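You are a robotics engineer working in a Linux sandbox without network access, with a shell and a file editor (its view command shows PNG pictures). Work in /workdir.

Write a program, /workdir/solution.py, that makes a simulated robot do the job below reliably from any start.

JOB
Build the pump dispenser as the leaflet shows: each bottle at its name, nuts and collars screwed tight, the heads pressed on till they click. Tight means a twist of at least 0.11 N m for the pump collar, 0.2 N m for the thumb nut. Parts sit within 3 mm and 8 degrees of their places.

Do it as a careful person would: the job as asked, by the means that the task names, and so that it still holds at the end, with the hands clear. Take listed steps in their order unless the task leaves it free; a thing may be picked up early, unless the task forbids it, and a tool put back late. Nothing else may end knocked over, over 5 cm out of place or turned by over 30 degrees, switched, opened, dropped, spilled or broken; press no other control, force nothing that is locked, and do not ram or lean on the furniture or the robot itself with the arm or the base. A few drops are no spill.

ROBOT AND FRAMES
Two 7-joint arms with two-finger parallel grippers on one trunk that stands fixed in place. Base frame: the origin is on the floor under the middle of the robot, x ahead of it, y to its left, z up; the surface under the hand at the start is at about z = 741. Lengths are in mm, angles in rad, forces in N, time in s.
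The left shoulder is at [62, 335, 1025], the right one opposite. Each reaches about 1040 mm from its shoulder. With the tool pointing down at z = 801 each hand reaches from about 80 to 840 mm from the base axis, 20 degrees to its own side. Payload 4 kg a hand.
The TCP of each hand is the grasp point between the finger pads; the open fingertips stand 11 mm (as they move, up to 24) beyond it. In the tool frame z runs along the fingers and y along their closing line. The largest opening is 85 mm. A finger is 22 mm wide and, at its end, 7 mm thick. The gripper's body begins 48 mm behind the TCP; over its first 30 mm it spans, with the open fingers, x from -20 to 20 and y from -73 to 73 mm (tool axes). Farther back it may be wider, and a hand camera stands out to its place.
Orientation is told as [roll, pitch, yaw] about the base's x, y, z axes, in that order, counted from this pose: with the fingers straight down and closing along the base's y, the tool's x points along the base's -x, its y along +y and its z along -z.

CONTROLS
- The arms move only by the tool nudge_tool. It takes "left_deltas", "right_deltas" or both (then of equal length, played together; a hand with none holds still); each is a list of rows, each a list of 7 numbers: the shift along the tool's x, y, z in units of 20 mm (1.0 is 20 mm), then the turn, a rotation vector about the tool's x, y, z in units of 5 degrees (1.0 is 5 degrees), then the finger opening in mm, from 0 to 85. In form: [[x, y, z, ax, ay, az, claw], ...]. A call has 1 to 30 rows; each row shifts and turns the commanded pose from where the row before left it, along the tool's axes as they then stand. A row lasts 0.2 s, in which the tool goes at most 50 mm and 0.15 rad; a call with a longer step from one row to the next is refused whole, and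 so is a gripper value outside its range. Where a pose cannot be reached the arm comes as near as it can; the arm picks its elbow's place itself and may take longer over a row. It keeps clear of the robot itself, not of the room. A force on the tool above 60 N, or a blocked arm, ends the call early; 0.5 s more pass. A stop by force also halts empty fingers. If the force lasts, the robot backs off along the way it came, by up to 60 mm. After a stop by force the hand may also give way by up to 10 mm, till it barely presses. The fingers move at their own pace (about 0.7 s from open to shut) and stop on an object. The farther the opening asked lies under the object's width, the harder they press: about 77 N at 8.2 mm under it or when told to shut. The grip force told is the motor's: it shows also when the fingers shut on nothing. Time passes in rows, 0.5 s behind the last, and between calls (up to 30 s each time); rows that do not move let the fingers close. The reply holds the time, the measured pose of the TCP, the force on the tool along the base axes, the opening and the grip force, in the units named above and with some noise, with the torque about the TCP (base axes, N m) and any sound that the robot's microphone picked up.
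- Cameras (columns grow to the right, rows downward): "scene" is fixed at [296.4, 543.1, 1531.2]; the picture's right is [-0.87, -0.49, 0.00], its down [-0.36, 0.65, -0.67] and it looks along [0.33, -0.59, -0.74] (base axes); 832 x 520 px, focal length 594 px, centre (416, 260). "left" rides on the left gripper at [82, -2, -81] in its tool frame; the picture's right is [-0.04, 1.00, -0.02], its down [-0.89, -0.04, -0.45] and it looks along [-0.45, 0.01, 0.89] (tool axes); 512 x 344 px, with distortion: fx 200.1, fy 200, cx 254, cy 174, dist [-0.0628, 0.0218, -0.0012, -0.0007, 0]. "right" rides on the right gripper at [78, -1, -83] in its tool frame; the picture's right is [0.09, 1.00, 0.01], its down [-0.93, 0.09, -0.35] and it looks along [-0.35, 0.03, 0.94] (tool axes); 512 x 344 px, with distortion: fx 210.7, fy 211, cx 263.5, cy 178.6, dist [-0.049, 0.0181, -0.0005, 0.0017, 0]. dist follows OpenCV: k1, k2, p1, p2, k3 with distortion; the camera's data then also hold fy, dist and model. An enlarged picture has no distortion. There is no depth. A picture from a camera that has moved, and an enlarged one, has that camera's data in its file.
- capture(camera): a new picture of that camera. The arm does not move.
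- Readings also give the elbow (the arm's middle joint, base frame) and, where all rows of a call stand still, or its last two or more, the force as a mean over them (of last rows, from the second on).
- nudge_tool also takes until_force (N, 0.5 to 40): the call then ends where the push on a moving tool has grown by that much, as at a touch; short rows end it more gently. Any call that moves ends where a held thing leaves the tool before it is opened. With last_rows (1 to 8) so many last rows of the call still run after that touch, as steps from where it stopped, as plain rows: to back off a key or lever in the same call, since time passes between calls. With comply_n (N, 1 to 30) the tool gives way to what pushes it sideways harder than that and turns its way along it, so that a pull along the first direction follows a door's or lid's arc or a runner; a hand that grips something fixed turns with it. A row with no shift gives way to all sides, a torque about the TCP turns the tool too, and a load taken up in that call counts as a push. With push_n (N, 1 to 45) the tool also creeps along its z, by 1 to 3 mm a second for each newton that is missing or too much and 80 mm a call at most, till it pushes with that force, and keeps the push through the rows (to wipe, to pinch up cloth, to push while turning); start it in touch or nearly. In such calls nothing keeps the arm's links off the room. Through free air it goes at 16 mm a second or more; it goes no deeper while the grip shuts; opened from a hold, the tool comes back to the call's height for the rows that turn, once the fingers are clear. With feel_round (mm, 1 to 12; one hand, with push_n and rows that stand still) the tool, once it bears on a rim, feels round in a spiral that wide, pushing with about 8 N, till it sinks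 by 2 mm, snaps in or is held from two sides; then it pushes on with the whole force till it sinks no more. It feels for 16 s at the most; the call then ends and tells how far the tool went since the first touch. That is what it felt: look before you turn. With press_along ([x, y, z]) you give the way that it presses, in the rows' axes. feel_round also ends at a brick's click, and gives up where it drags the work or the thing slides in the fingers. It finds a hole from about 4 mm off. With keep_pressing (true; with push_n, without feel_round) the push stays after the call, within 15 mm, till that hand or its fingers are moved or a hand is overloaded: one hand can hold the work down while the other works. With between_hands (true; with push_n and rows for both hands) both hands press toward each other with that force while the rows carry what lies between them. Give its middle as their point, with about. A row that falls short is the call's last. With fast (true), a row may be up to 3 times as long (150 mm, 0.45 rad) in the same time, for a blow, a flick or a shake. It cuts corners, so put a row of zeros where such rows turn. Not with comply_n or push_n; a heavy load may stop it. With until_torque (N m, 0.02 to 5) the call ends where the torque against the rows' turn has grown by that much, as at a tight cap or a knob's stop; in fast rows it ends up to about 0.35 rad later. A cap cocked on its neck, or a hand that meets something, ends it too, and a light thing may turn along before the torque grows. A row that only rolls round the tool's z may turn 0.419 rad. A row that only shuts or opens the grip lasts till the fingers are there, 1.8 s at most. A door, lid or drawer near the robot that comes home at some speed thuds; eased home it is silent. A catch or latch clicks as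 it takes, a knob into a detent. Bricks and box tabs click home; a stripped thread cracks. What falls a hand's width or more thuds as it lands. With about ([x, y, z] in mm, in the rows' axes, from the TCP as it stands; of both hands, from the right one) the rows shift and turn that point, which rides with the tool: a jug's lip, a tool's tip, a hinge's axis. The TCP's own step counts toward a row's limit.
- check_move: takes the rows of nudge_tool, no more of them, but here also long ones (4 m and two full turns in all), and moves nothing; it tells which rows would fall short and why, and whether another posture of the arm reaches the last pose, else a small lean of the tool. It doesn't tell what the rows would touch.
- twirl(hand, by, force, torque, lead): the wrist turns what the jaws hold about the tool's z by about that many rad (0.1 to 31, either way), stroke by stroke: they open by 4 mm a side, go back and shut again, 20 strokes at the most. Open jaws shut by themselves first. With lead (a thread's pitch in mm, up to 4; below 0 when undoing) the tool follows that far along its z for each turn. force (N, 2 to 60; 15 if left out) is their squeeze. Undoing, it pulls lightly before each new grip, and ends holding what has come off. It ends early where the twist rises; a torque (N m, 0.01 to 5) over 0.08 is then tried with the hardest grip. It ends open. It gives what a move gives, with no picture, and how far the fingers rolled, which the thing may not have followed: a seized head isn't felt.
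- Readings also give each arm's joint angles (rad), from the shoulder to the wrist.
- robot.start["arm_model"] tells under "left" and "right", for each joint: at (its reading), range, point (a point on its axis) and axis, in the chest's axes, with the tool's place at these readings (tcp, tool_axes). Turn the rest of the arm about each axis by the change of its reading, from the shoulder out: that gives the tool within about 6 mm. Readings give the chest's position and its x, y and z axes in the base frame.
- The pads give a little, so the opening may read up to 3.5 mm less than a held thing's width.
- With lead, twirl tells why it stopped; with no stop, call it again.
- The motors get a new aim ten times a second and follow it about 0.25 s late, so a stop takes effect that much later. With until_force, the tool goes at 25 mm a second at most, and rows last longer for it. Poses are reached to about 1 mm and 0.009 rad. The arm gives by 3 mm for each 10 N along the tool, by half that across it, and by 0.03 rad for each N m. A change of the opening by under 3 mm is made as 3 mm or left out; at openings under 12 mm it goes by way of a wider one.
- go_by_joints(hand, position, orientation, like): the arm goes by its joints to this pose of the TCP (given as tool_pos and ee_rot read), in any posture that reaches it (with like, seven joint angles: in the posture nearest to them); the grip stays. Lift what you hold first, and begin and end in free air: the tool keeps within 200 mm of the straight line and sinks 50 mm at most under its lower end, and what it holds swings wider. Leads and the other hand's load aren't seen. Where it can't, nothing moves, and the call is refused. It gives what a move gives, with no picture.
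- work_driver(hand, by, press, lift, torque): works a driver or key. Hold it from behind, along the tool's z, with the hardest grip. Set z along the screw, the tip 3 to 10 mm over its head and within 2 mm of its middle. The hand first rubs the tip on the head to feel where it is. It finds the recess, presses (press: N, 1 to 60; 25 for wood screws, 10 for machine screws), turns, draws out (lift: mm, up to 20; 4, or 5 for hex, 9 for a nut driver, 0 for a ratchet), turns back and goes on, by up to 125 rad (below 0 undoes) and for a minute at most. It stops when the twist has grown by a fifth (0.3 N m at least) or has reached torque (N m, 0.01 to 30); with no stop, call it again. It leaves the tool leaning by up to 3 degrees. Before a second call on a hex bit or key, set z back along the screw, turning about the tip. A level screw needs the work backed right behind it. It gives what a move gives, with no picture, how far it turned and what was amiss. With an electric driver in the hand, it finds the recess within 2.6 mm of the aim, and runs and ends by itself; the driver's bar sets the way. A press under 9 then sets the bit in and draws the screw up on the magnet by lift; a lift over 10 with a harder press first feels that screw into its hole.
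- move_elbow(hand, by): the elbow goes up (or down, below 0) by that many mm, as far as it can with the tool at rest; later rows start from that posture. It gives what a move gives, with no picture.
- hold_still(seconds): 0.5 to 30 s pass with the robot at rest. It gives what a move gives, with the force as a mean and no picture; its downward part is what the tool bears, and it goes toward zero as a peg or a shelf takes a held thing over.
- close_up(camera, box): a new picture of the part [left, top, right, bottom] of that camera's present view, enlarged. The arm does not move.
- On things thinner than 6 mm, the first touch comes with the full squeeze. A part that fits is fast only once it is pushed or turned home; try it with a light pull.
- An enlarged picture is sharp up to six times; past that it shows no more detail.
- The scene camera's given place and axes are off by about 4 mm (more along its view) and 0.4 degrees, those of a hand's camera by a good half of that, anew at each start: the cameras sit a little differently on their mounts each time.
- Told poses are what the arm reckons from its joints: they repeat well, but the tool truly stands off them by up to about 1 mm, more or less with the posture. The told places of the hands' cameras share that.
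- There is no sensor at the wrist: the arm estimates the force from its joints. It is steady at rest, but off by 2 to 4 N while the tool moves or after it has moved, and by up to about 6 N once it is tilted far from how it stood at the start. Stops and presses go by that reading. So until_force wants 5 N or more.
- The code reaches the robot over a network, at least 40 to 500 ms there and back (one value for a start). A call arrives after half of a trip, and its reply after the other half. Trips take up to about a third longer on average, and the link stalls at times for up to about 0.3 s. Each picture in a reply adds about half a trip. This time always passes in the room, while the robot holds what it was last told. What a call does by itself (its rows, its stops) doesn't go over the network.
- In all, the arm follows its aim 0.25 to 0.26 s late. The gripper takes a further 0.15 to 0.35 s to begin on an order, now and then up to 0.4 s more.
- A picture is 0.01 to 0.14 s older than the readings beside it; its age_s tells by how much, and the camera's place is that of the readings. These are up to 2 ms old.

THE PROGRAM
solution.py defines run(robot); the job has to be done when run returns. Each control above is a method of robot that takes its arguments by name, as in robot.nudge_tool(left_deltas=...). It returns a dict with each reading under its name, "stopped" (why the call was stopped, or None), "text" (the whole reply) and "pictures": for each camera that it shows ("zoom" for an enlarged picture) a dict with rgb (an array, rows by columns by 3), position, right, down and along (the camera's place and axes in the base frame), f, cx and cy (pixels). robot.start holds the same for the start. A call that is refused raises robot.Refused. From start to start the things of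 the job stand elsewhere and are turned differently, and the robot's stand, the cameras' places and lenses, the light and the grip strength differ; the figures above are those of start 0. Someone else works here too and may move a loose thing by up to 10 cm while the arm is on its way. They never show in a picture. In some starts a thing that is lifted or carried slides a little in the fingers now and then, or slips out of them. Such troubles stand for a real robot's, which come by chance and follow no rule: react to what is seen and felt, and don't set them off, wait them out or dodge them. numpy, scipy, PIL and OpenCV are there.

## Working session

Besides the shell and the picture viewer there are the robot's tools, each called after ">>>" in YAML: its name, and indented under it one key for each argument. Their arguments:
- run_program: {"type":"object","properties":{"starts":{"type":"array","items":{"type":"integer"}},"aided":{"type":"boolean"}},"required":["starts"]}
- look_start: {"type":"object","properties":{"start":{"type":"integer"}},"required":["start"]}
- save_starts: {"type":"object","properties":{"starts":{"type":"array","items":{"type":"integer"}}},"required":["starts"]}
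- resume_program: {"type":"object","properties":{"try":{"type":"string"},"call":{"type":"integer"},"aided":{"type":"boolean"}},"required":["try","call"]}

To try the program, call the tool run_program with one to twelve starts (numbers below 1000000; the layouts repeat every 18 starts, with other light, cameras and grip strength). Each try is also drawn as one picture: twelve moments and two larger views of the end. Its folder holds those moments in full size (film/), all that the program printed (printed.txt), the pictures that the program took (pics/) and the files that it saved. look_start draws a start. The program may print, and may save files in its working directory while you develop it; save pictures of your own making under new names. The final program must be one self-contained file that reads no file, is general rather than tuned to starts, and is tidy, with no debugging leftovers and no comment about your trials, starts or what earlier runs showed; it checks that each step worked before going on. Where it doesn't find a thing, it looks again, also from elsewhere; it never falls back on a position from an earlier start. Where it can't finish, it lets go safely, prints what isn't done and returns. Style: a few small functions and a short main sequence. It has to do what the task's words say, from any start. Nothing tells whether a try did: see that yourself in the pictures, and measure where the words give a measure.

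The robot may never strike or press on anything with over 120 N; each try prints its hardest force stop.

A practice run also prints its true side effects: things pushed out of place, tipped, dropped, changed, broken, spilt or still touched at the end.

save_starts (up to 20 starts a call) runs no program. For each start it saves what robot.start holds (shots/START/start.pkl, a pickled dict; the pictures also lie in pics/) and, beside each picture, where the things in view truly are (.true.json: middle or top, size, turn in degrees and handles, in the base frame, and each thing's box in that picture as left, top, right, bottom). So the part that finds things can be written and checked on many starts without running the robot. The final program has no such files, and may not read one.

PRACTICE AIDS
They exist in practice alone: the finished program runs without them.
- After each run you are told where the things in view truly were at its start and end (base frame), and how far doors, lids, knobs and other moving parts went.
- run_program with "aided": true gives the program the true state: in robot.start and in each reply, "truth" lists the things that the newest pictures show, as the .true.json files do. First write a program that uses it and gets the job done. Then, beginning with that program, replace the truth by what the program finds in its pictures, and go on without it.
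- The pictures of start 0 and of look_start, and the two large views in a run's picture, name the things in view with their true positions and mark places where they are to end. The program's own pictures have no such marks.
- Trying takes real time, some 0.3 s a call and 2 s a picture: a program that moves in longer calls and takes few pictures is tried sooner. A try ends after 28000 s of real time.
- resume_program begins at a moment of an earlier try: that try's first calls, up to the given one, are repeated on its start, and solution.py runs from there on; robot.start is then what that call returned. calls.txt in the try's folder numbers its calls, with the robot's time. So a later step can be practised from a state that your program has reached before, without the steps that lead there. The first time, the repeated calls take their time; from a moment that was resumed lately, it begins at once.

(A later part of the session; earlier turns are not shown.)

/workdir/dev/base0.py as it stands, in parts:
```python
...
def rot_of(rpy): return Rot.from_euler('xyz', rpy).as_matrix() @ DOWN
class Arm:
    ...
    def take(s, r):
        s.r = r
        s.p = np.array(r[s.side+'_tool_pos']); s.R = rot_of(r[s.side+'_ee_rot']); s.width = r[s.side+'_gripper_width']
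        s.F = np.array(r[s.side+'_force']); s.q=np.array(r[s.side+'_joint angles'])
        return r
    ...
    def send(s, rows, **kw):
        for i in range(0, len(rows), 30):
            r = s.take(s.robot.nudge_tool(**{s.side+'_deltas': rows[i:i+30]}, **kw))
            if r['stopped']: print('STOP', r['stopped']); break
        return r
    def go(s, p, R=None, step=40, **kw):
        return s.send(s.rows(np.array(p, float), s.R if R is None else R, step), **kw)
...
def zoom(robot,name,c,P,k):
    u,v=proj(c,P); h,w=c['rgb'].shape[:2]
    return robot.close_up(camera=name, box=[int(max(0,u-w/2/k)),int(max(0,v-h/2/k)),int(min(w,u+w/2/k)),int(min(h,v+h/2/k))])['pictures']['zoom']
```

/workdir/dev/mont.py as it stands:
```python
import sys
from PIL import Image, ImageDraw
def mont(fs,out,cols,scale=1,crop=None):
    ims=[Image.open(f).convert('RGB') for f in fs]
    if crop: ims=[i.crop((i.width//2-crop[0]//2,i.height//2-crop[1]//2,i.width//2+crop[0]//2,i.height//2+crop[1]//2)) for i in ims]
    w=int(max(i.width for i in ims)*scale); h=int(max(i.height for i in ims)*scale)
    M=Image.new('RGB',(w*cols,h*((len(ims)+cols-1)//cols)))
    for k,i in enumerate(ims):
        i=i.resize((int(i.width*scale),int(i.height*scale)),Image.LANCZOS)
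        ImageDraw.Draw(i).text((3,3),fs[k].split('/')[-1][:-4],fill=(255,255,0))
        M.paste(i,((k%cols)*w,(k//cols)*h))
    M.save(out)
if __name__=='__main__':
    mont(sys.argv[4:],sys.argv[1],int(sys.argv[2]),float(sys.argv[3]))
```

View /tmp/a.png

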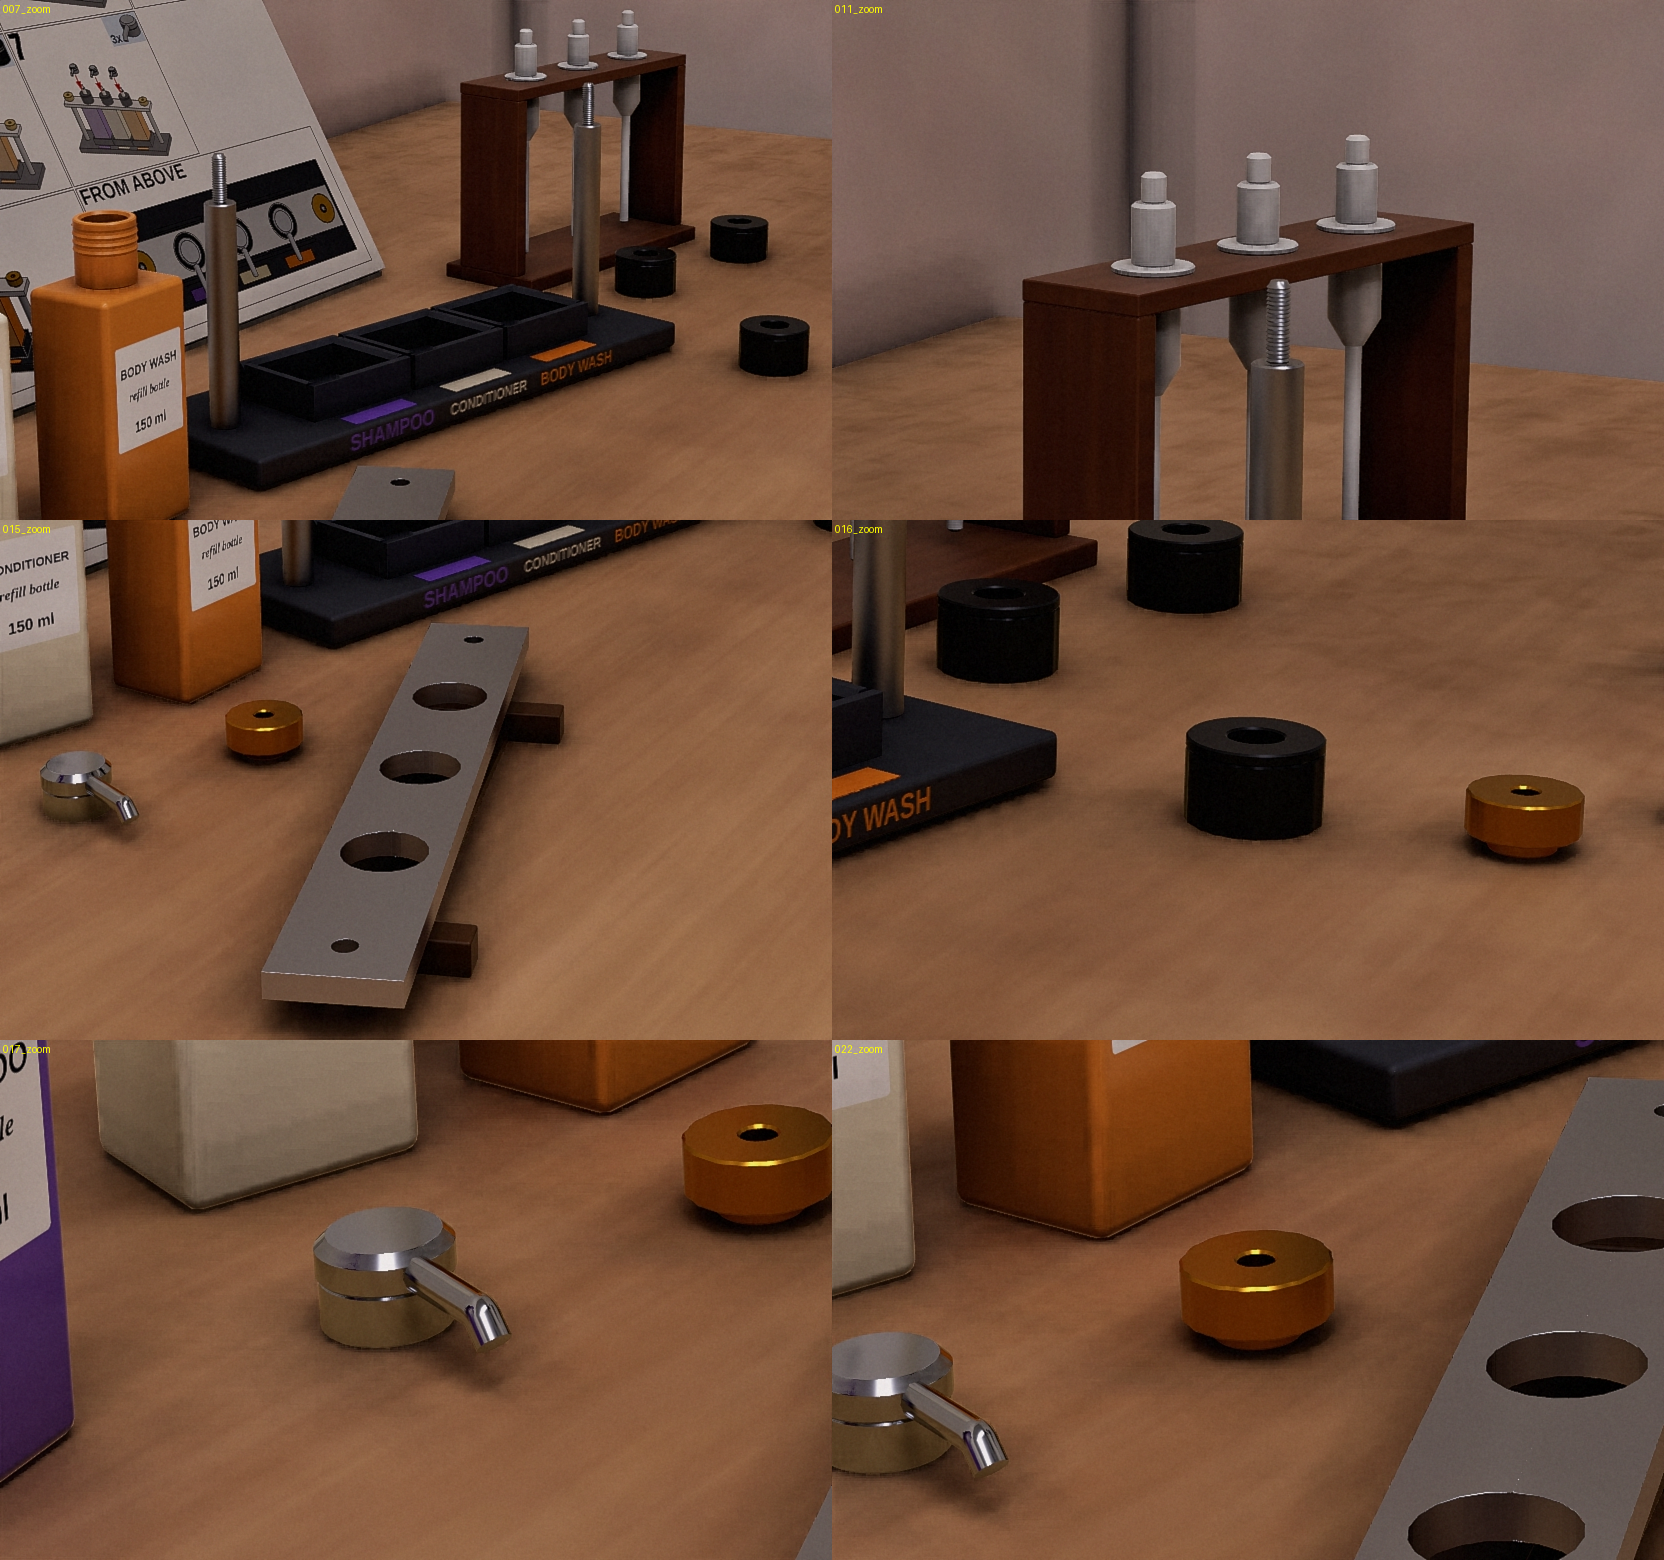

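```bash
cd /workdir; python3 - <<'E'
import json,glob,pickle,numpy as np
for s in range(18):
    st=pickle.load(open(f'shots/{s}/start.pkl','rb'))
    seen={}
    for f in glob.glob(f'shots/{s}/pics/*.true.json'):
        for t in json.load(open(f))['things']:
            seen[(t['name'],tuple(t['centre']))]=t
    t=[t for t in seen.values() if 'stand' in t['name']][0]
    k=t['size'][0]/279; a=np.radians(t['yaw']); u=np.array([np.cos(a),np.sin(a),0]); c=np.array(t['centre']); z=t['foot_top_z'][0]
    out=[]
    for d,h in [(-118,150),(-58,180),(0,180),(58,180),(118,150)]:
        p=c+u*d*k; p[2]=z+h*k+309.5
        out.append([int(np.linalg.norm(p-np.array([60,sg*330,1025]))-735) for sg in (1,-1)])
    print(s,round(k,3),[min(o) for o in out], st['left_tool_pos'], st['right_tool_pos'], st['left_joint angles'][6], st['right_joint angles'][6], st['chest position'])
for s in range(18):
    st=pickle.load(open(f'shots/{s}/start.pkl','rb'))
    D=np.diag([-1,1,-1.])
    print(s,[ (np.round(D@(st['pictures'][h]['position']-st[h+'_tool_pos'])).astype(int).tolist(), np.round(D@st['pictures'][h]['along'],2).tolist(), st['pictures'][h]['f']) for h in ('left','right')], st['left_ee_rot'])
E
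cat dev/base0.py > solution.py; cat >> solution.py <<'E'
def run(robot):
    L=Arm(robot,'left'); R=Arm(robot,'right')
    t=robot.start['truth'][0]; a=np.radians(t['yaw']); u=np.array([np.cos(a),np.sin(a),0]); c=np.array(t['centre'])
    p=c+u*118
    L.go([400,300,1050])
    R.go([550,-200,1000],rot_of([0,0,1.6])); R.go([600,-150,950],rot_of([0,0,3.1]))
    R.claw=40
    R.go([p[0],p[1],900]); robot.capture(camera='right'); robot.capture(camera='scene')
    R.go([p[0],p[1],840]); R.claw=0
    r=R.send([[0,0,0,0,0,0,0]]*4); print(R.p,R.F,R.width)
    for i in range(5):
        r=R.go(R.p+[-15,0,0],step=5,until_force=25); print(R.p,R.F,r['truth'][0]['centre'],r['truth'][0]['yaw'])
        if r['stopped']: break
    R.claw=40; R.send([[0,0,0,0,0,0,40]]*4); R.go(R.p+[0,0,100])
E
```

```text
0 1.0 [13, 27, 9, -24, -66] [452.1, 84.3, 1096.2] [449.0, -306.1, 1091.3] 2.48 2.597 [0.1, 0.0, 1025.0]
1 0.896 [-41, 5, 7, 9, 9] [523.4, 146.7, 1023.5] [470.9, -271.6, 1071.8] 2.466 2.499 [-0.0, 0.0, 1024.7]
2 1.036 [14, 6, -28, -60, -98] [447.3, 107.8, 1035.8] [490.8, -397.4, 1002.3] 2.438 -2.505 [-0.3, -0.0, 1024.8]
3 1.025 [26, 29, -1, -28, -60] [375.0, 27.9, 1016.6] [491.7, -442.3, 1005.9] 2.234 -2.416 [0.0, -0.1, 1024.8]
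4 1.029 [-35, 1, -3, -20, -41] [533.4, 103.7, 1013.6] [435.8, -325.6, 1073.3] 2.48 2.532 [0.1, -0.1, 1024.8]
5 0.978 [22, -6, -38, -67, -101] [500.9, 211.1, 995.9] [515.4, -268.2, 989.7] 2.588 2.534 [0.1, 0.2, 1024.7]
6 1.036 [56, 31, -6, -40, -81] [543.3, 12.3, 1089.0] [475.3, -335.6, 1076.5] 2.492 2.539 [0.1, -0.1, 1024.8]
7 0.928 [8, -3, -29, -52, -79] [451.7, 85.7, 1040.3] [450.9, -410.7, 1046.7] 2.466 -2.456 [0.2, -0.1, 1024.9]
8 0.932 [-17, 0, -29, -60, -98] [517.8, 163.7, 1042.5] [472.9, -267.6, 1020.4] 2.576 2.447 [0.0, 0.0, 1025.0]
9 1.0 [-22, 1, -25, -53, -88] [455.9, 60.5, 1116.8] [416.7, -349.3, 1107.1] 2.515 2.571 [-0.0, 0.1, 1024.8]
10 0.91 [-1, 23, 9, -11, -36] [514.8, 173.8, 1033.6] [473.9, -267.1, 1043.2] 2.539 2.398 [0.3, -0.1, 1024.6]
11 1.029 [-58, -31, -9, 13, -17] [521.9, 150.0, 1018.2] [454.2, -298.3, 1037.8] 2.463 2.382 [-0.1, -0.0, 1025.0]
12 0.95 [-29, -19, -12, -1, -18] [501.2, 209.5, 1042.5] [495.5, -222.8, 1064.5] 2.519 2.588 [0.0, -0.2, 1024.8]
13 0.928 [-28, -16, -7, -9, -50] [520.4, 155.9, 1020.3] [504.0, -203.8, 1029.7] 2.538 2.435 [-0.0, 0.0, 1024.7]
14 0.91 [36, 13, -10, -32, -57] [375.9, 17.1, 1049.5] [524.6, -399.1, 984.6] 2.225 -2.47 [-0.0, 0.0, 1024.7]
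15 0.896 [56, 19, -20, -58, -103] [453.0, 79.5, 1054.0] [449.2, -382.7, 1062.7] 2.48 -2.552 [0.1, 0.0, 1024.7]
16 1.011 [42, 33, -4, -40, -81] [534.5, 96.4, 1014.0] [450.5, -304.1, 1054.0] 2.478 2.44 [0.1, -0.1, 1024.9]
17 0.903 [-105, -68, -36, -2, 28] [493.8, 226.9, 1003.8] [495.2, -223.7, 1055.1] 2.496 2.59 [-0.1, 0.1, 1024.9]
0 [([82, -3, -82], [-0.45, 0.01, 0.89], 200.1), ([78, -1, -82], [-0.35, 0.03, 0.94], 210.7)] [0.0, 0.0, 0.0]
1 [([76, 2, -86], [-0.36, 0.02, 0.93], 204.9), ([74, 4, -81], [-0.44, -0.03, 0.9], 227.8)] [0.0, 0.0, 0.0]
2 [([80, -3, -87], [-0.47, -0.07, 0.88], 223.0), ([79, 1, -82], [-0.46, -0.03, 0.89], 200.6)] [0.001, -0.002, 0.002]
3 [([74, -3, -84], [-0.46, 0.02, 0.89], 237.6), ([80, 2, -85], [-0.48, -0.01, 0.88], 250.1)] [0.0, 0.0, -0.002]
4 [([78, 0, -88], [-0.48, 0.06, 0.87], 243.7), ([82, -3, -83], [-0.45, 0.06, 0.89], 238.4)] [0.0, 0.0, 0.0]
5 [([75, -1, -86], [-0.36, 0.06, 0.93], 190.1), ([77, -6, -81], [-0.45, -0.05, 0.89], 230.4)] [0.0, 0.0, 0.0]
6 [([76, -3, -84], [-0.37, -0.05, 0.93], 224.3), ([75, 6, -82], [-0.42, -0.0, 0.91], 197.8)] [0.0, 0.0, 0.0]
7 [([82, 4, -83], [-0.41, -0.0, 0.91], 246.0), ([77, -3, -82], [-0.49, 0.01, 0.87], 233.7)] [0.0, 0.0, 0.0]
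8 [([78, 3, -81], [-0.47, 0.04, 0.88], 197.8), ([74, 0, -81], [-0.48, 0.05, 0.88], 220.9)] [0.0, 0.0, 0.0]
9 [([76, 1, -83], [-0.45, 0.06, 0.89], 220.6), ([72, -5, -80], [-0.41, -0.02, 0.91], 245.4)] [0.0, 0.0, 0.0]
10 [([78, 2, -81], [-0.47, -0.01, 0.88], 202.7), ([79, 3, -81], [-0.41, 0.02, 0.91], 242.7)] [0.0, 0.0, 0.0]
11 [([78, -4, -81], [-0.36, 0.04, 0.93], 227.7), ([74, -1, -80], [-0.37, -0.04, 0.93], 207.0)] [0.006, -0.004, 0.0]
12 [([77, -4, -87], [-0.4, 0.03, 0.92], 240.6), ([79, -1, -81], [-0.36, 0.06, 0.93], 197.8)] [0.0, 0.0, 0.001]
13 [([74, -3, -84], [-0.36, -0.05, 0.93], 190.8), ([80, -2, -86], [-0.49, -0.03, 0.87], 219.7)] [0.0, 0.0, 0.0]
14 [([79, 4, -86], [-0.37, 0.05, 0.93], 196.1), ([78, 0, -85], [-0.48, 0.03, 0.88], 227.9)] [0.0, 0.0, 0.002]
15 [([83, 3, -86], [-0.38, 0.03, 0.93], 191.5), ([75, 1, -81], [-0.36, -0.02, 0.93], 220.1)] [0.0, 0.0, 0.0]
16 [([78, 0, -86], [-0.46, -0.06, 0.89], 218.5), ([85, 6, -86], [-0.43, -0.07, 0.9], 229.2)] [0.0, -0.002, 0.0]
17 [([77, -4, -83], [-0.41, -0.01, 0.91], 189.7), ([76, -6, -82], [-0.39, 0.02, 0.92], 234.3)] [0.0, 0.0, 0.0]
```

>>> run_program:
  starts: [0]
  aided: true

```text
start 0: the program ran to its end; ended at 19 s after 15 calls; force stops 0; side effects: none; picture: runs/004_start0/film.png
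truly, at the start (base frame, mm): dispenser stand middle [711.0, -32.0, 808.0], turned -106.0 degrees; shampoo refill bottle middle [660.0, 350.0, 803.0], turned -121.0 degrees; dip tube pump middle [787.0, -313.0, 818.0], turned -95.0 degrees; conditioner refill bottle middle [782.0, 160.0, 803.0], turned -114.0 degrees; dip tube pump middle [769.0, -359.0, 818.0], turned -54.0 degrees; body wash refill bottle middle [714.0, 253.0, 803.0], turned -79.0 degrees; dip tube pump middle [751.0, -405.0, 818.0], turned 135.0 degrees; locking bar middle [566.0, 177.0, 756.0], turned 87.0 degrees; pump collar middle [713.0, 161.0, 752.0], turned -94.0 degrees; pump head middle [665.0, -248.0, 749.0], turned -147.0 degrees; pump collar middle [494.0, -212.0, 752.0], turned -114.0 degrees; pump head middle [586.0, -272.0, 749.0], turned -64.0 degrees; pump collar middle [666.0, -389.0, 752.0], turned -101.0 degrees; pump head middle [633.0, 207.0, 749.0], turned 74.0 degrees; thumb nut middle [769.0, -239.0, 748.0], turned -106.0 degrees; thumb nut middle [515.0, -122.0, 748.0], turned -97.0 degrees
truly, at the end (base frame, mm): dispenser stand middle [711.0, -32.0, 808.0], turned -106.0 degrees; shampoo refill bottle middle [660.0, 350.0, 803.0], turned -121.0 degrees; dip tube pump middle [787.0, -313.0, 818.0], turned -95.0 degrees; conditioner refill bottle middle [782.0, 160.0, 803.0], turned -114.0 degrees; dip tube pump middle [769.0, -359.0, 818.0], turned -54.0 degrees; body wash refill bottle middle [714.0, 253.0, 803.0], turned -79.0 degrees; dip tube pump middle [751.0, -405.0, 818.0], turned 135.0 degrees; locking bar middle [566.0, 177.0, 756.0], turned 87.0 degrees; pump collar middle [713.0, 161.0, 752.0], turned -94.0 degrees; pump head middle [665.0, -248.0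, 749.0], turned -147.0 degrees; pump collar middle [494.0, -212.0, 752.0], turned -114.0 degrees; pump head middle [586.0, -272.0, 749.0], turned -64.0 degrees; pump collar middle [666.0, -389.0, 752.0], turned -101.0 degrees; pump head middle [633.0, 207.0, 749.0], turned 74.0 degrees; thumb nut middle [769.0, -239.0, 748.0], turned -106.0 degrees; thumb nut middle [515.0, -122.0, 748.0], turned -97.0 degrees
[ 537.7 -218.2 1001.7] [-1.8  2.2  0. ] 0.0
[ 523.1 -218.9 1001.9] [-1.5  1.   0.9] [711.0, -32.0, 808.0] -106.0
[ 508.6 -219.6 1002.3] [-0.3 -0.3 -0.1] [711.0, -32.0, 808.0] -106.0
[ 493.1 -219.1 1002.4] [ 0.8 -0.3  2.5] [711.0, -32.0, 808.0] -106.0
[ 477.9 -219.2 1003.4] [0.4 0.3 2.5] [711.0, -32.0, 808.0] -106.0
[ 463.1 -218.9 1002.8] [ 0.7 -0.5  1.8] [711.0, -32.0, 808.0] -106.0
```

```bash
cd /workdir; python3 - <<'E'
import pickle,numpy as np
for s in range(0,18):
    st=pickle.load(open(f'shots/{s}/start.pkl','rb'))
    print(s,st['left_joint angles'], st['right_joint angles'], st['right_elbow'])
E
cat dev/base0.py > solution.py; cat >> solution.py <<'E'
def run(robot):
    f=open('log.txt','w')
    def log(*a): print(*a,file=f,flush=True)
    L=Arm(robot,'left'); R=Arm(robot,'right')
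    t=robot.start['truth'][0]; a=np.radians(t['yaw']); u=np.array([np.cos(a),np.sin(a),0]); c=np.array(t['centre'])
    p=c+u*118
    r=L.take(robot.go_by_joints(hand='left',position=[400,330,1000],orientation=[0,0,3.14],like=[0,0.2,0,1.5,0,1.4,-1.57])); log(r['text'])
    r=R.take(robot.go_by_joints(hand='right',position=[500,-250,1000],orientation=[0,0,3.14],like=[0,0.2,0,1.5,0,1.4,1.57])); log(R.q,R.p,r['time_s'])
    R.claw=40
    r=robot.check_move(right_deltas=[[20,0,0,0,0,0,40]]); log(r)
    r=robot.check_move(right_deltas=[[2,0,0,0,0,0,40]]); log(r['text'])
    R.go([p[0],p[1],900]); log(R.q,R.p); robot.capture(camera='right'); robot.capture(camera='scene')
    R.go([p[0],p[1],840]); R.claw=0
    r=R.send([[0,0,0,0,0,0,0]]); log(R.p,R.F,R.width)
    for i in range(5):
        r=R.go(R.p+[-15,0,0],step=5,until_force=25); log(R.p,R.F,r['truth'][0]['centre'],r['truth'][0]['yaw'])
        if r['stopped']: break
    R.claw=40; R.send([[0,0,0,0,0,0,40]]); R.go(R.p+[0,0,100])
E
```

```text
0 [0.347, 0.382, -0.332, 1.241, 0.122, 1.536, 2.48] [-0.808, 0.48, -1.372, 1.478, 0.471, 1.562, 2.597] [182.9, -473.9, 1400.8]
1 [-0.042, 0.574, -0.74, 1.295, 0.38, 1.412, 2.466] [-0.644, 0.539, -1.307, 1.457, 0.518, 1.534, 2.499] [222.2, -465.0, 1389.0]
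2 [0.162, 0.393, -0.527, 1.457, 0.201, 1.344, 2.438] [0.581, 0.515, 1.15, 1.609, -0.48, 1.337, -2.505] [241.9, -221.0, 1387.9]
3 [0.463, 0.367, -0.424, 1.539, 0.155, 1.269, 2.234] [0.456, 0.527, 1.129, 1.569, -0.485, 1.354, -2.416] [259.0, -242.9, 1385.0]
4 [0.159, 0.599, -0.532, 1.215, 0.295, 1.401, 2.48] [-0.929, 0.555, -1.531, 1.569, 0.555, 1.548, 2.532] [179.8, -510.0, 1386.1]
5 [-0.195, 0.487, -0.707, 1.51, 0.325, 1.264, 2.588] [-0.48, 0.616, -1.037, 1.506, 0.536, 1.328, 2.534] [268.1, -446.9, 1372.0]
6 [0.503, 0.703, -0.22, 0.716, 0.145, 1.733, 2.492] [-0.822, 0.637, -1.482, 1.443, 0.639, 1.62, 2.539] [218.9, -516.9, 1366.9]
7 [0.325, 0.401, -0.349, 1.398, 0.136, 1.365, 2.466] [0.705, 0.436, 1.347, 1.623, -0.429, 1.429, -2.456] [207.2, -219.1, 1403.0]
8 [0.002, 0.499, -0.581, 1.293, 0.269, 1.426, 2.576] [-0.627, 0.583, -1.269, 1.578, 0.564, 1.4, 2.447] [238.1, -470.8, 1380.1]
9 [0.536, 0.407, -0.099, 1.119, 0.038, 1.618, 2.515] [1.983, -0.552, 1.393, 1.58, 0.545, 1.655, 2.571] [156.1, -523.0, 1386.0]
10 [-0.089, 0.517, -0.702, 1.337, 0.33, 1.405, 2.539] [-0.648, 0.625, -1.382, 1.518, 0.611, 1.503, 2.398] [246.0, -484.1, 1369.9]
11 [-0.047, 0.572, -0.74, 1.316, 0.386, 1.395, 2.463] [-0.792, 0.66, -1.52, 1.602, 0.661, 1.513, 2.382] [230.0, -518.0, 1360.9]
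12 [-0.291, 0.515, -0.922, 1.395, 0.408, 1.431, 2.519] [-0.307, 0.463, -0.878, 1.37, 0.353, 1.47, 2.588] [232.9, -392.9, 1402.9]
13 [0.002, 0.531, -0.609, 1.328, 0.3, 1.374, 2.538] [-0.33, 0.576, -1.042, 1.415, 0.499, 1.426, 2.435] [270.0, -411.0, 1381.1]
14 [0.494, 0.365, -0.417, 1.431, 0.147, 1.375, 2.225] [0.525, 0.623, 1.147, 1.532, -0.574, 1.36, -2.47] [281.0, -211.9, 1362.9]
15 [0.382, 0.398, -0.283, 1.349, 0.11, 1.408, 2.48] [0.801, 0.403, 1.361, 1.604, -0.396, 1.459, -2.552] [185.9, -215.0, 1409.0]
16 [0.183, 0.604, -0.511, 1.199, 0.286, 1.407, 2.478] [-0.82, 0.609, -1.503, 1.578, 0.611, 1.524, 2.44] [212.0, -510.1, 1373.8]
17 [-0.379, 0.539, -0.977, 1.525, 0.456, 1.319, 2.496] [-0.305, 0.463, -0.866, 1.396, 0.351, 1.442, 2.59] [232.9, -393.0, 1403.1]
```

>>> run_program:
  starts: [0]
  aided: true

```text
start 0: the program ran to its end; ended at 29 s after 16 calls; force stops 0; side effects: none; picture: runs/005_start0/film.png
truly, at the start (base frame, mm): dispenser stand middle [711.0, -32.0, 808.0], turned -106.0 degrees; shampoo refill bottle middle [660.0, 350.0, 803.0], turned -121.0 degrees; dip tube pump middle [787.0, -313.0, 818.0], turned -95.0 degrees; conditioner refill bottle middle [782.0, 160.0, 803.0], turned -114.0 degrees; dip tube pump middle [769.0, -359.0, 818.0], turned -54.0 degrees; body wash refill bottle middle [714.0, 253.0, 803.0], turned -79.0 degrees; dip tube pump middle [751.0, -405.0, 818.0], turned 135.0 degrees; locking bar middle [566.0, 177.0, 756.0], turned 87.0 degrees; pump collar middle [713.0, 161.0, 752.0], turned -94.0 degrees; pump head middle [665.0, -248.0, 749.0], turned -147.0 degrees; pump collar middle [494.0, -212.0, 752.0], turned -114.0 degrees; pump head middle [586.0, -272.0, 749.0],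 turned -64.0 degrees; pump collar middle [666.0, -389.0, 752.0], turned -101.0 degrees; pump head middle [633.0, 207.0, 749.0], turned 74.0 degrees; thumb nut middle [769.0, -239.0, 748.0], turned -106.0 degrees; thumb nut middle [515.0, -122.0, 748.0], turned -97.0 degrees
truly, at the end (base frame, mm): dispenser stand middle [671.0, -39.0, 808.0], turned -121.0 degrees; shampoo refill bottle middle [660.0, 350.0, 803.0], turned -121.0 degrees; dip tube pump middle [787.0, -313.0, 818.0], turned -95.0 degrees; conditioner refill bottle middle [782.0, 160.0, 803.0], turned -114.0 degrees; dip tube pump middle [769.0, -359.0, 818.0], turned -54.0 degrees; body wash refill bottle middle [714.0, 253.0, 803.0], turned -79.0 degrees; dip tube pump middle [751.0, -405.0, 818.0], turned 135.0 degrees; locking bar middle [566.0, 177.0, 756.0], turned 87.0 degrees; pump collar middle [713.0, 161.0, 752.0], turned -94.0 degrees; pump head middle [665.0, -248.0, 749.0], turned -147.0 degrees; pump collar middle [494.0, -212.0, 752.0], turned -114.0 degrees; pump head middle [586.0, -272.0, 749.0], turned -64.0 degrees; pump collar middle [666.0, -389.0, 752.0], turned -101.0 degrees; pump head middle [633.0, 207.0, 749.0], turned 74.0 degrees; thumb nut middle [769.0, -239.0, 748.0], turned -106.0 degrees; thumb nut middle [515.0, -122.0, 748.0], turned -97.0 degrees
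```

```bash
cd /workdir; d=$(ls -d runs/* | tail -1); ls $d; cut -c1-900 $d/log.txt
```

```text
calls.txt
film
film.png
log.txt
pics
printed.txt
solution.py
time_s: 8.2
left_tool_pos: [400.4, 329.6, 1000.1]
left_ee_rot: [0.0, -0.003, 3.14]
left_force: [-1.4, 0.9, 1.5]
left_moment: [0.0, -0.25, 0.02]
left_gripper_width: 85.3
left_grip_force: 0.1
left_joint angles: [-0.522, 0.178, -0.604, 1.855, 0.11, 1.145, -0.119]
left_elbow: [118.0, 370.9, 1440.1]
right_tool_pos: [449.0, -306.1, 1091.3]
right_ee_rot: [0.0, 0.0, 0.0]
right_force: [0.0, 1.0, 0.7]
right_moment: [-0.12, 0.0, -0.02]
right_gripper_width: 85.3
right_grip_force: 0.0
right_joint angles: [-0.808, 0.48, -1.372, 1.478, 0.471, 1.562, 2.597]
right_elbow: [182.9, -473.9, 1400.8]
chest position: [0.1, 0.0, 1025.0]
chest axes: [[1.0, 0.0, 0.0], [0.0, 1.0, 0.0], [0.0, 0.0, 1.0]]
[ 0.874  0.524  1.105  1.581 -0.483  1.335  0.29 ] [ 499.3 -250.2 1000.5] 15.6
{'stopped': None, 'text': 'right hand would fall short: row 1 (row 1: joint 4 at its end (1 is at the shoulder); short by 165.0 mm and 0.0 rad; no clear posture reaches the last pose from here)', 'right hand would fall short': 'row 1 (row 1: joint 4 at its end (1 is at the shoulder); short by 165.0 mm and 0.0 rad; no clear posture reaches the last pose from here)', 'truth': [{'name': 'dispenser stand', 'centre': [711.0, -32.0, 808.0], 'size': [279.0, 88.0, 134.0], 'yaw': -106.0, 'tilt': 0, 'foot_top_z': [741.0, 875.0]}, {'name': 'shampoo refill bottle', 'centre': [660.0, 350.0, 803.0], 'size': [48.0, 39.0, 124.0], 'yaw': -121.0, 'tilt': 0, 'foot_top_z': [741.0, 865.0]}, {'name': 'dip tube pump', 'centre': [787.0, -313.0, 818.0], 'size': [24.0, 24.0, 129.0], 'yaw': -95.0, 'tilt': 0, 'foot_top_z': [754.0, 883.0]}, {'name': 'conditioner refill bottle', 'centre': [782.0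, 160.0, 803.0], 'size
every row is in reach
[ 0.592  1.037  0.915  0.866 -0.752  1.504  0.052] [ 678.7 -146.1  898.3]
[ 679.2 -148.1  840.1] [-0.1 -1.5  2.3] 13.3
[ 668.2 -146.8  840. ] [ 9.6 -1.2  2.8] [706.0, -33.0, 808.0] -108.0
[ 652.5 -144.7  839.6] [11.3  1.1  0.2] [697.0, -33.0, 808.0] -112.0
[ 637.3 -143.5  839.4] [10.3  4.3 -1.5] [689.0, -34.0, 808.0] -115.0
[ 622.7 -143.   838.7] [8.2 5.6 2.2] [681.0, -37.0, 808.0] -118.0
[ 606.8 -142.2  838.2] [ 7.3  2.6 -0.1] [671.0, -39.0, 808.0] -121.0
```

>>> save_starts:
  starts: [18,19,20,21,22,23,36,37,38,39,40,41,1800,1801,1802,900000,900001,900005]

```text
shots/18: start.pkl, pics/000_scene.true.json, pics/000_right.true.json, pics/000_left.true.json
shots/19: start.pkl, pics/000_scene.true.json, pics/000_right.true.json, pics/000_left.true.json
shots/20: start.pkl, pics/000_scene.true.json, pics/000_right.true.json, pics/000_left.true.json
shots/21: start.pkl, pics/000_scene.true.json, pics/000_right.true.json, pics/000_left.true.json
shots/22: start.pkl, pics/000_scene.true.json, pics/000_right.true.json, pics/000_left.true.json
shots/23: start.pkl, pics/000_scene.true.json, pics/000_right.true.json, pics/000_left.true.json
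shots/36: start.pkl, pics/000_scene.true.json, pics/000_right.true.json, pics/000_left.true.json
shots/37: start.pkl, pics/000_scene.true.json, pics/000_right.true.json, pics/000_left.true.json
shots/38: start.pkl, pics/000_scene.true.json, pics/000_right.true.json, pics/000_left.true.json
shots/39: start.pkl, pics/000_scene.true.json, pics/000_right.true.json, pics/000_left.true.json
shots/40: start.pkl, pics/000_scene.true.json, pics/000_right.true.json, pics/000_left.true.json
shots/41: start.pkl, pics/000_scene.true.json, pics/000_right.true.json, pics/000_left.true.json
shots/1800: start.pkl, pics/000_scene.true.json, pics/000_right.true.json, pics/000_left.true.json
shots/1801: start.pkl, pics/000_scene.true.json, pics/000_right.true.json, pics/000_left.true.json
shots/1802: start.pkl, pics/000_scene.true.json, pics/000_right.true.json, pics/000_left.true.json
shots/900000: start.pkl, pics/000_scene.true.json, pics/000_right.true.json, pics/000_left.true.json
shots/900001: start.pkl, pics/000_scene.true.json, pics/000_right.true.json, pics/000_left.true.json
shots/900005: start.pkl, pics/000_scene.true.json, pics/000_right.true.json, pics/000_left.true.json
```

```bash
cd /workdir; cat > dev/tr.py <<'E'
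import json,glob
def truth(s):
    seen={}
    for f in glob.glob(f'/workdir/shots/{s}/pics/*.true.json'):
        for t in json.load(open(f))['things']:
            seen[(t['name'],tuple(t['centre']))]=t
    return list(seen.values())
E
cd dev; python3 - <<'E'
from tr import *
for s in [0,18,36,1800,900000,1,19,37,1801,900001,2,20,38,1802,5,23,41,900005]:
    print(s,[(t['name'][:4],*map(int,t['centre'][:2]),int(t['yaw']),int(t['size'][0]),t['tilt']) for t in truth(s) if t['name'][:4] in('disp','sham','lock','thum')])
E
python3 mont.py /tmp/a.png 3 0.66 ../shots/{18,36,1800,900000,19,37,1801,900001,23,41,900005,1802}/pics/000_scene.png
```

```text
0 [('disp', 711, -32, -106, 279, 0), ('sham', 660, 350, -121, 48, 0), ('lock', 566, 177, 87, 273, 0), ('thum', 769, -239, -106, 28, 0), ('thum', 515, -122, -97, 28, 0)]
18 [('disp', 711, -33, -106, 279, 0), ('sham', 661, 350, -121, 48, 0), ('lock', 566, 177, 87, 273, 0), ('thum', 769, -239, -106, 28, 0), ('thum', 515, -122, -97, 28, 0)]
36 [('disp', 711, -33, -106, 279, 0), ('sham', 661, 350, -121, 48, 0), ('lock', 566, 177, 87, 273, 0), ('thum', 769, -239, -106, 28, 0), ('thum', 515, -122, -97, 28, 0)]
1800 [('disp', 711, -32, -106, 279, 0), ('sham', 660, 350, -121, 48, 0), ('lock', 566, 177, 87, 273, 0), ('thum', 769, -239, -106, 28, 0), ('thum', 515, -122, -97, 28, 0)]
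900000 [('disp', 711, -32, -106, 279, 0), ('sham', 660, 350, -121, 48, 0), ('lock', 566, 177, 87, 273, 0), ('thum', 769, -239, -106, 28, 0), ('thum', 515, -122, -97, 28, 0)]
1 [('disp', 718, -43, -66, 250, 0), ('sham', 825, 160, -111, 43, 0), ('lock', 545, 163, -151, 245, 6), ('thum', 665, -396, -45, 25, 0), ('thum', 685, 140, -87, 25, 0)]
19 [('disp', 718, -43, -66, 250, 0), ('sham', 825, 160, -111, 43, 0), ('lock', 545, 163, -151, 245, 6), ('thum', 665, -396, -45, 25, 0), ('thum', 685, 140, -87, 25, 0)]
37 [('disp', 718, -43, -66, 250, 0), ('sham', 825, 160, -111, 43, 0), ('lock', 545, 163, -151, 245, 6), ('thum', 665, -396, -45, 25, 0), ('thum', 685, 140, -87, 25, 0)]
1801 [('disp', 718, -43, -66, 250, 0), ('sham', 825, 160, -111, 43, 0), ('lock', 546, 163, -151, 245, 6), ('thum', 665, -396, -45, 25, 0), ('thum', 685, 140, -87, 25, 0)]
900001 [('disp', 718, -43, -66, 250, 0), ('sham', 825, 160, -111, 43, 0), ('lock', 545, 163, -151, 245, 6), ('thum', 665, -396, -45, 25, 0), ('thum', 685, 140, -87, 25, 0)]
2 [('disp', 691, -90, -105, 289, 0), ('sham', 750, 105, -88, 49, 0), ('lock', 571, 134, -141, 282, 6), ('thum', 539, -336, -102, 29, 0), ('thum', 719, 166, -74, 29, 0)]
20 [('disp', 691, -90, -105, 289, 0), ('sham', 750, 105, -88, 49, 0), ('lock', 572, 134, -140, 282, 6), ('thum', 539, -336, -102, 29, 0), ('thum', 719, 166, -74, 29, 0)]
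38 [('disp', 691, -90, -105, 289, 0), ('sham', 750, 105, -88, 49, 0), ('lock', 571, 134, -141, 282, 6), ('thum', 539, -336, -102, 29, 0), ('thum', 719, 166, -74, 29, 0)]
1802 [('disp', 691, -90, -105, 289, 0), ('sham', 750, 105, -88, 49, 0), ('lock', 571, 134, -141, 282, 6), ('thum', 539, -336, -102, 29, 0), ('thum', 719, 166, -74, 29, 0)]
5 [('disp', 696, -122, -106, 273, 0), ('sham', 808, 138, 110, 47, 0), ('lock', 543, 102, -95, 267, 0), ('thum', 655, -393, -88, 27, 0), ('thum', 685, 248, -94, 27, 0)]
23 [('disp', 696, -121, -106, 273, 0), ('sham', 808, 138, 110, 47, 0), ('lock', 543, 102, -95, 267, 0), ('thum', 655, -393, -88, 27, 0), ('thum', 685, 248, -94, 27, 0)]
41 [('disp', 696, -121, -106, 273, 0), ('sham', 808, 138, 110, 47, 0), ('lock', 543, 102, -95, 267, 0), ('thum', 655, -393, -88, 27, 0), ('thum', 685, 248, -94, 27, 0)]
900005 [('disp', 696, -121, -106, 273, 0), ('sham', 808, 138, 110, 47, 0), ('lock', 543, 102, -95, 267, 0), ('thum', 655, -393, -88, 27, 0), ('thum', 685, 248, -94, 27, 0)]
```

View /tmp/a.png

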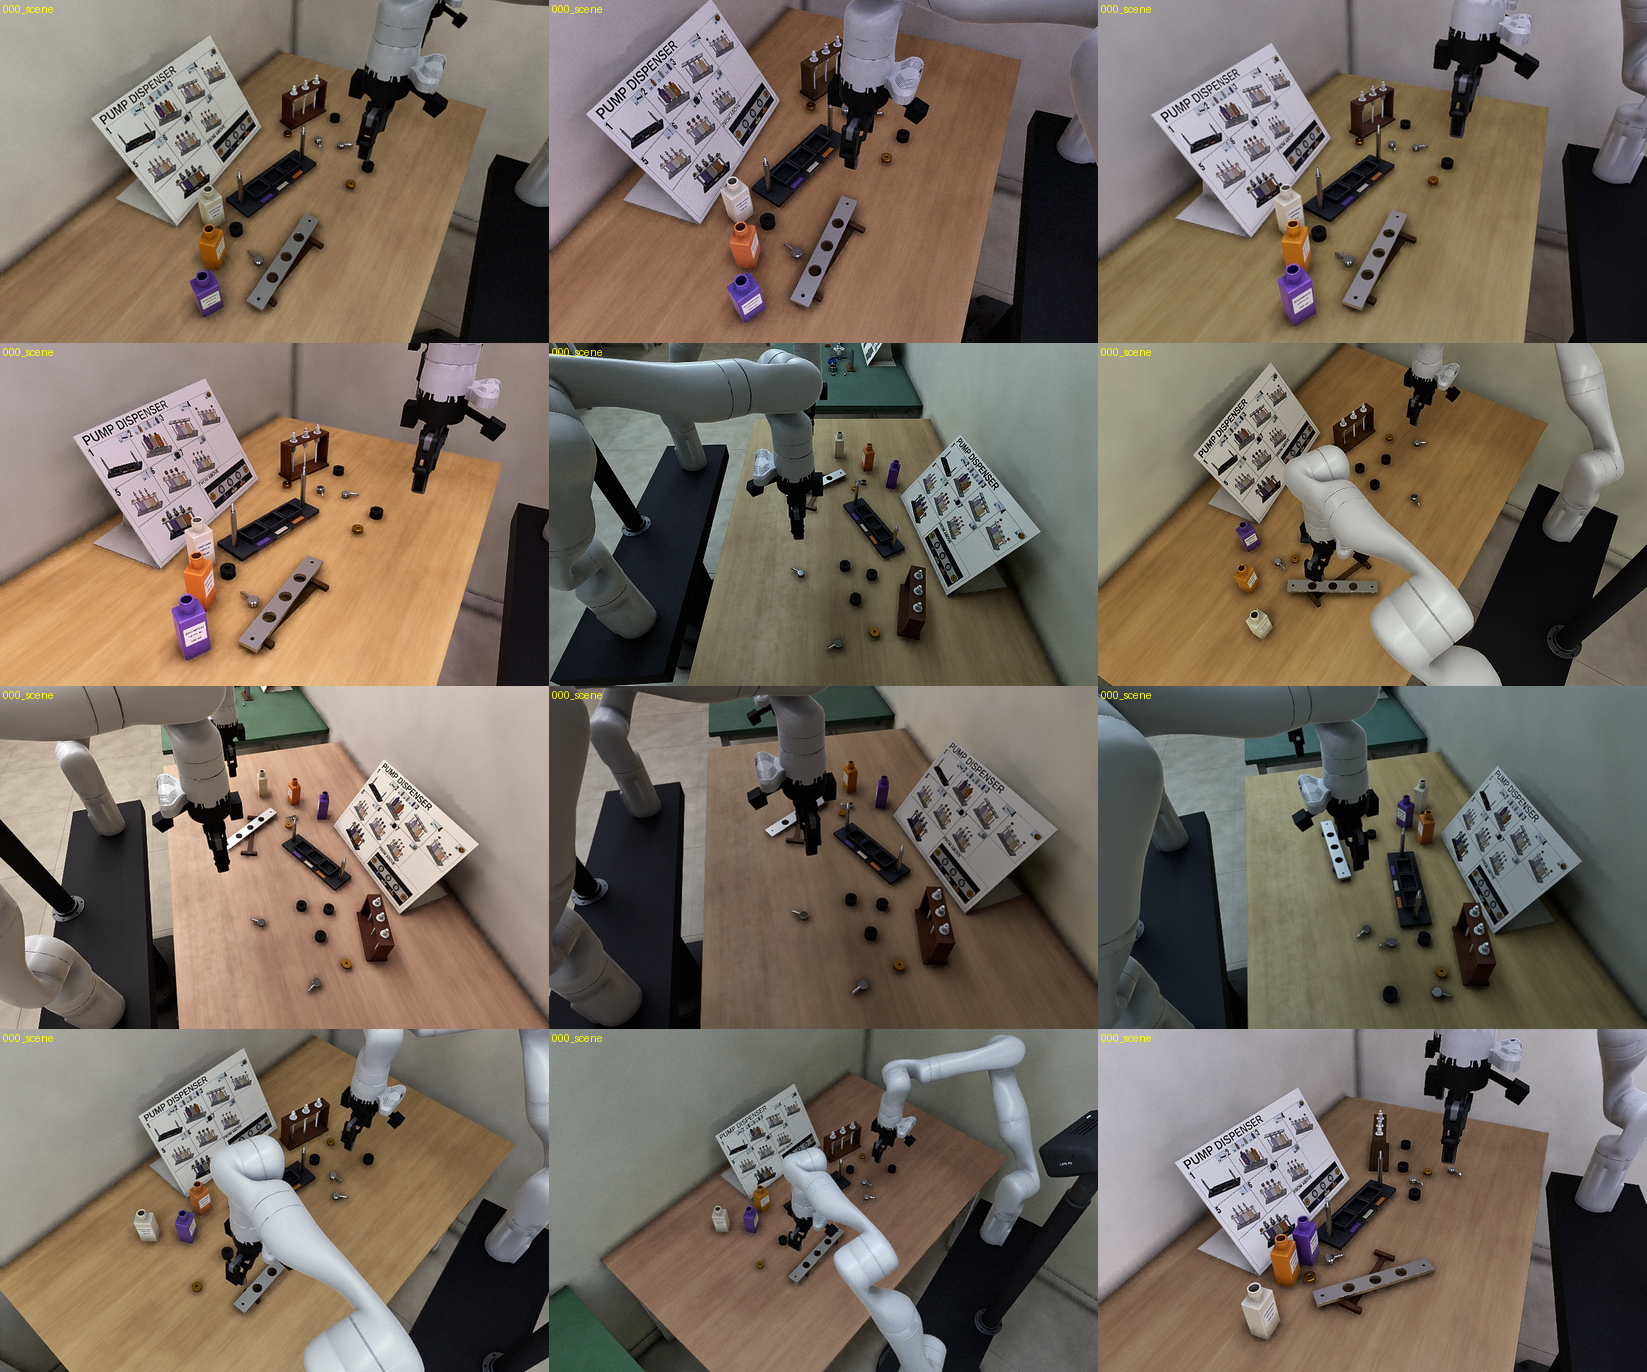

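```bash
cd /workdir; cat dev/base0.py > solution.py; cat >> solution.py <<'E'
import time
def ori(yaw,tilt=0): # yaw: direction of camera side; tilt>0: fingers point toward the camera side
    return Rot.from_euler('ZY',[yaw,-tilt]).as_matrix() @ np.diag([1.,-1,-1])
def run(robot):
    f=open('log.txt','w'); t0=time.time()
    np.set_printoptions(precision=2,suppress=True)
    def log(*a): print(round(time.time()-t0,1),*a,file=f,flush=True)
    L=Arm(robot,'left'); R=Arm(robot,'right')
    cmd={'left':[L.p,L.R],'right':[R.p,R.R]}
    def go(A,p,Q=None,**kw):
        A.p,A.R=cmd[A.side]; Q=A.R if Q is None else Q; p=np.array(p,float)
        r=A.go(p,Q,**kw); cmd[A.side]=[p,Q]
        log(A.side,r['time_s'],p,'err',A.p-p,np.degrees(Rot.from_matrix(A.R@Q.T).as_rotvec()),'F',A.F,'q',A.q)
    pics=[]
    def cap(A):
        r=A.take(robot.capture(camera=A.side)); c=r['pictures'][A.side]; c['tp']=A.p; c['tR']=A.R; c['side']=A.side; pics.append(c); log('cap',A.p-cmd[A.side][0], A.R.T@(c['position']-A.p),A.R.T@c['along']*100); return c
    go(L,[450,300,1000],ori(-1.6)); cap(L)
    go(L,[450,300,1000],ori(0)); cap(L)
    go(L,[450,300,1000],ori(1.6)); cap(L)
    go(L,[600,200,950],ori(0)); cap(L)
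    for i in range(3): go(L,[600,200,950])
    for i in range(1,6): go(L,[600+.3*i,200,950])
    for i in range(1,6): go(L,[601.5,200-.5*i,950])
    for i in range(1,4): go(L,[601.5,197.5,950-5*i])
    go(L,[700,60,950],ori(-.4,.5)); c=cap(L)
    z=robot.close_up(camera='left',box=[128,86,384,258])['pictures']['zoom']; pics.append(z)
    sc=robot.start['pictures']['scene']
    go(L,[600,150,950],ori(-2.6,0)); zoom(robot,'scene',sc,L.p+[0,0,90],1.6)
    go(L,[600,150,950],ori(-1.0,0)); zoom(robot,'scene',sc,L.p+[0,0,90],1.6)
    L.claw=30; L.send([[0,0,0,0,0,0,30]]); zoom(robot,'scene',sc,L.p+[0,0,90],1.6); cap(L)
    pickle.dump(pics,open('pics.pkl','wb'))
E
```

```text
(no output)
```

>>> run_program:
  starts: [16]

```text
start 16: the program crashed; ended at 4 s after 2 calls; force stops 0; side effects: none; picture: runs/007_start16/film.png
truly, at the start (base frame, mm): dispenser stand middle [715.0, -82.0, 807.0], turned -110.0 degrees; shampoo refill bottle middle [769.0, 311.0, 803.0], turned -85.0 degrees; dip tube pump middle [751.0, -307.0, 818.0], turned 88.0 degrees; conditioner refill bottle middle [796.0, 179.0, 803.0], turned -116.0 degrees; dip tube pump middle [737.0, -356.0, 818.0], turned 69.0 degrees; body wash refill bottle middle [760.0, 113.0, 803.0], turned -98.0 degrees; dip tube pump middle [723.0, -404.0, 818.0], turned 118.0 degrees; locking bar middle [617.0, 194.0, 756.0], turned 106.0 degrees; pump collar middle [571.0, -191.0, 751.0], turned -100.0 degrees; pump head middle [719.0, 236.0, 748.0], turned -115.0 degrees; pump collar middle [675.0, -301.0, 751.0], turned -88.0 degrees; pump head middle [453.0, -235.0, 748.0], turned -90.0 degrees; pump collar middle [647.0, -397.0, 751.0], turned -105.0 degrees; pump head middle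 [476.0, -372.0, 748.0], turned -103.0 degrees; thumb nut middle [696.0, 164.0, 747.0], turned -104.0 degrees; thumb nut middle [505.0, -195.0, 747.0], turned -90.0 degrees
truly, at the end (base frame, mm): dispenser stand middle [715.0, -82.0, 807.0], turned -110.0 degrees; shampoo refill bottle middle [769.0, 311.0, 803.0], turned -85.0 degrees; dip tube pump middle [751.0, -307.0, 818.0], turned 88.0 degrees; conditioner refill bottle middle [796.0, 179.0, 803.0], turned -116.0 degrees; dip tube pump middle [737.0, -356.0, 818.0], turned 69.0 degrees; body wash refill bottle middle [760.0, 113.0, 803.0], turned -98.0 degrees; dip tube pump middle [723.0, -404.0, 818.0], turned 118.0 degrees; locking bar middle [617.0, 194.0, 756.0], turned 106.0 degrees; pump collar middle [571.0, -191.0, 751.0], turned -100.0 degrees; pump head middle [719.0, 236.0, 748.0], turned -115.0 degrees; pump collar middle [675.0, -301.0, 751.0], turned -88.0 degrees; pump head middle [453.0, -235.0, 748.0], turned -90.0 degrees; pump collar middle [647.0, -397.0, 751.0], turned -105.0 degrees; pump head middle [476.0, -372.0, 748.0], turned -103.0 degrees; thumb nut middle [696.0, 164.0, 747.0], turned -104.0 degrees; thumb nut middle [505.0, -195.0, 747.0], turned -90.0 degrees
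Traceback (most recent call last):
  File "solution.py", line 54, in run
    go(L,[450,300,1000],ori(-1.6)); cap(L)
                                    ~~~^^^
  File "solution.py", line 53, in cap
    r=A.take(robot.capture(camera=A.side)); c=r['pictures'][A.side]; c['tp']=A.p; c['tR']=A.R; c['side']=A.side; pics.append(c); log('cap',A.p-cmd[A.side][0], A.R.T@(c['position']-A.p),A.R.T@c['along']*100); return c
  File "solution.py", line 11, in take
    s.p = np.array(r[s.side+'_tool_pos']); s.R = rot_of(r[s.side+'_ee_rot']); s.width = r[s.side+'_gripper_width']
                   ~^^^^^^^^^^^^^^^^^^^^
KeyError: 'left_tool_pos'
```

```bash
cd /workdir; d=$(ls -d runs/* | tail -1); cut -c1-200 $d/log.txt; python3 dev/mont.py /tmp/a.png 3 1 $d/pics/*_left.png; python3 dev/mont.py /tmp/b.png 2 1 $(ls $d/pics/*_zoom.png | tail -3)
```

```text
1.6 left 3.1 [ 450.  300. 1000.] err [-0.2  0.8 -0.4] [0.   0.   0.31] F [ 0.5 -0.7 -1.1] q [-0.07  0.25 -0.18  1.73  0.05  1.17  1.48]ls: cannot access 'runs/007_start16/pics/*_zoom.png': No such file or directory
Traceback (most recent call last):
  File "/workdir/dev/mont.py", line 14, in <module>
    mont(sys.argv[4:],sys.argv[1],int(sys.argv[2]),float(sys.argv[3]))
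    ~~~~^^^^^^^^^^^^^^^^^^^^^^^^^^^^^^^^^^^^^^^^^^^^^^^^^^^^^^^^^^^^^^
  File "/workdir/dev/mont.py", line 6, in mont
    w=int(max(i.width for i in ims)*scale); h=int(max(i.height for i in ims)*scale)
          ~~~^^^^^^^^^^^^^^^^^^^^^^
ValueError: max() iterable argument is empty
```

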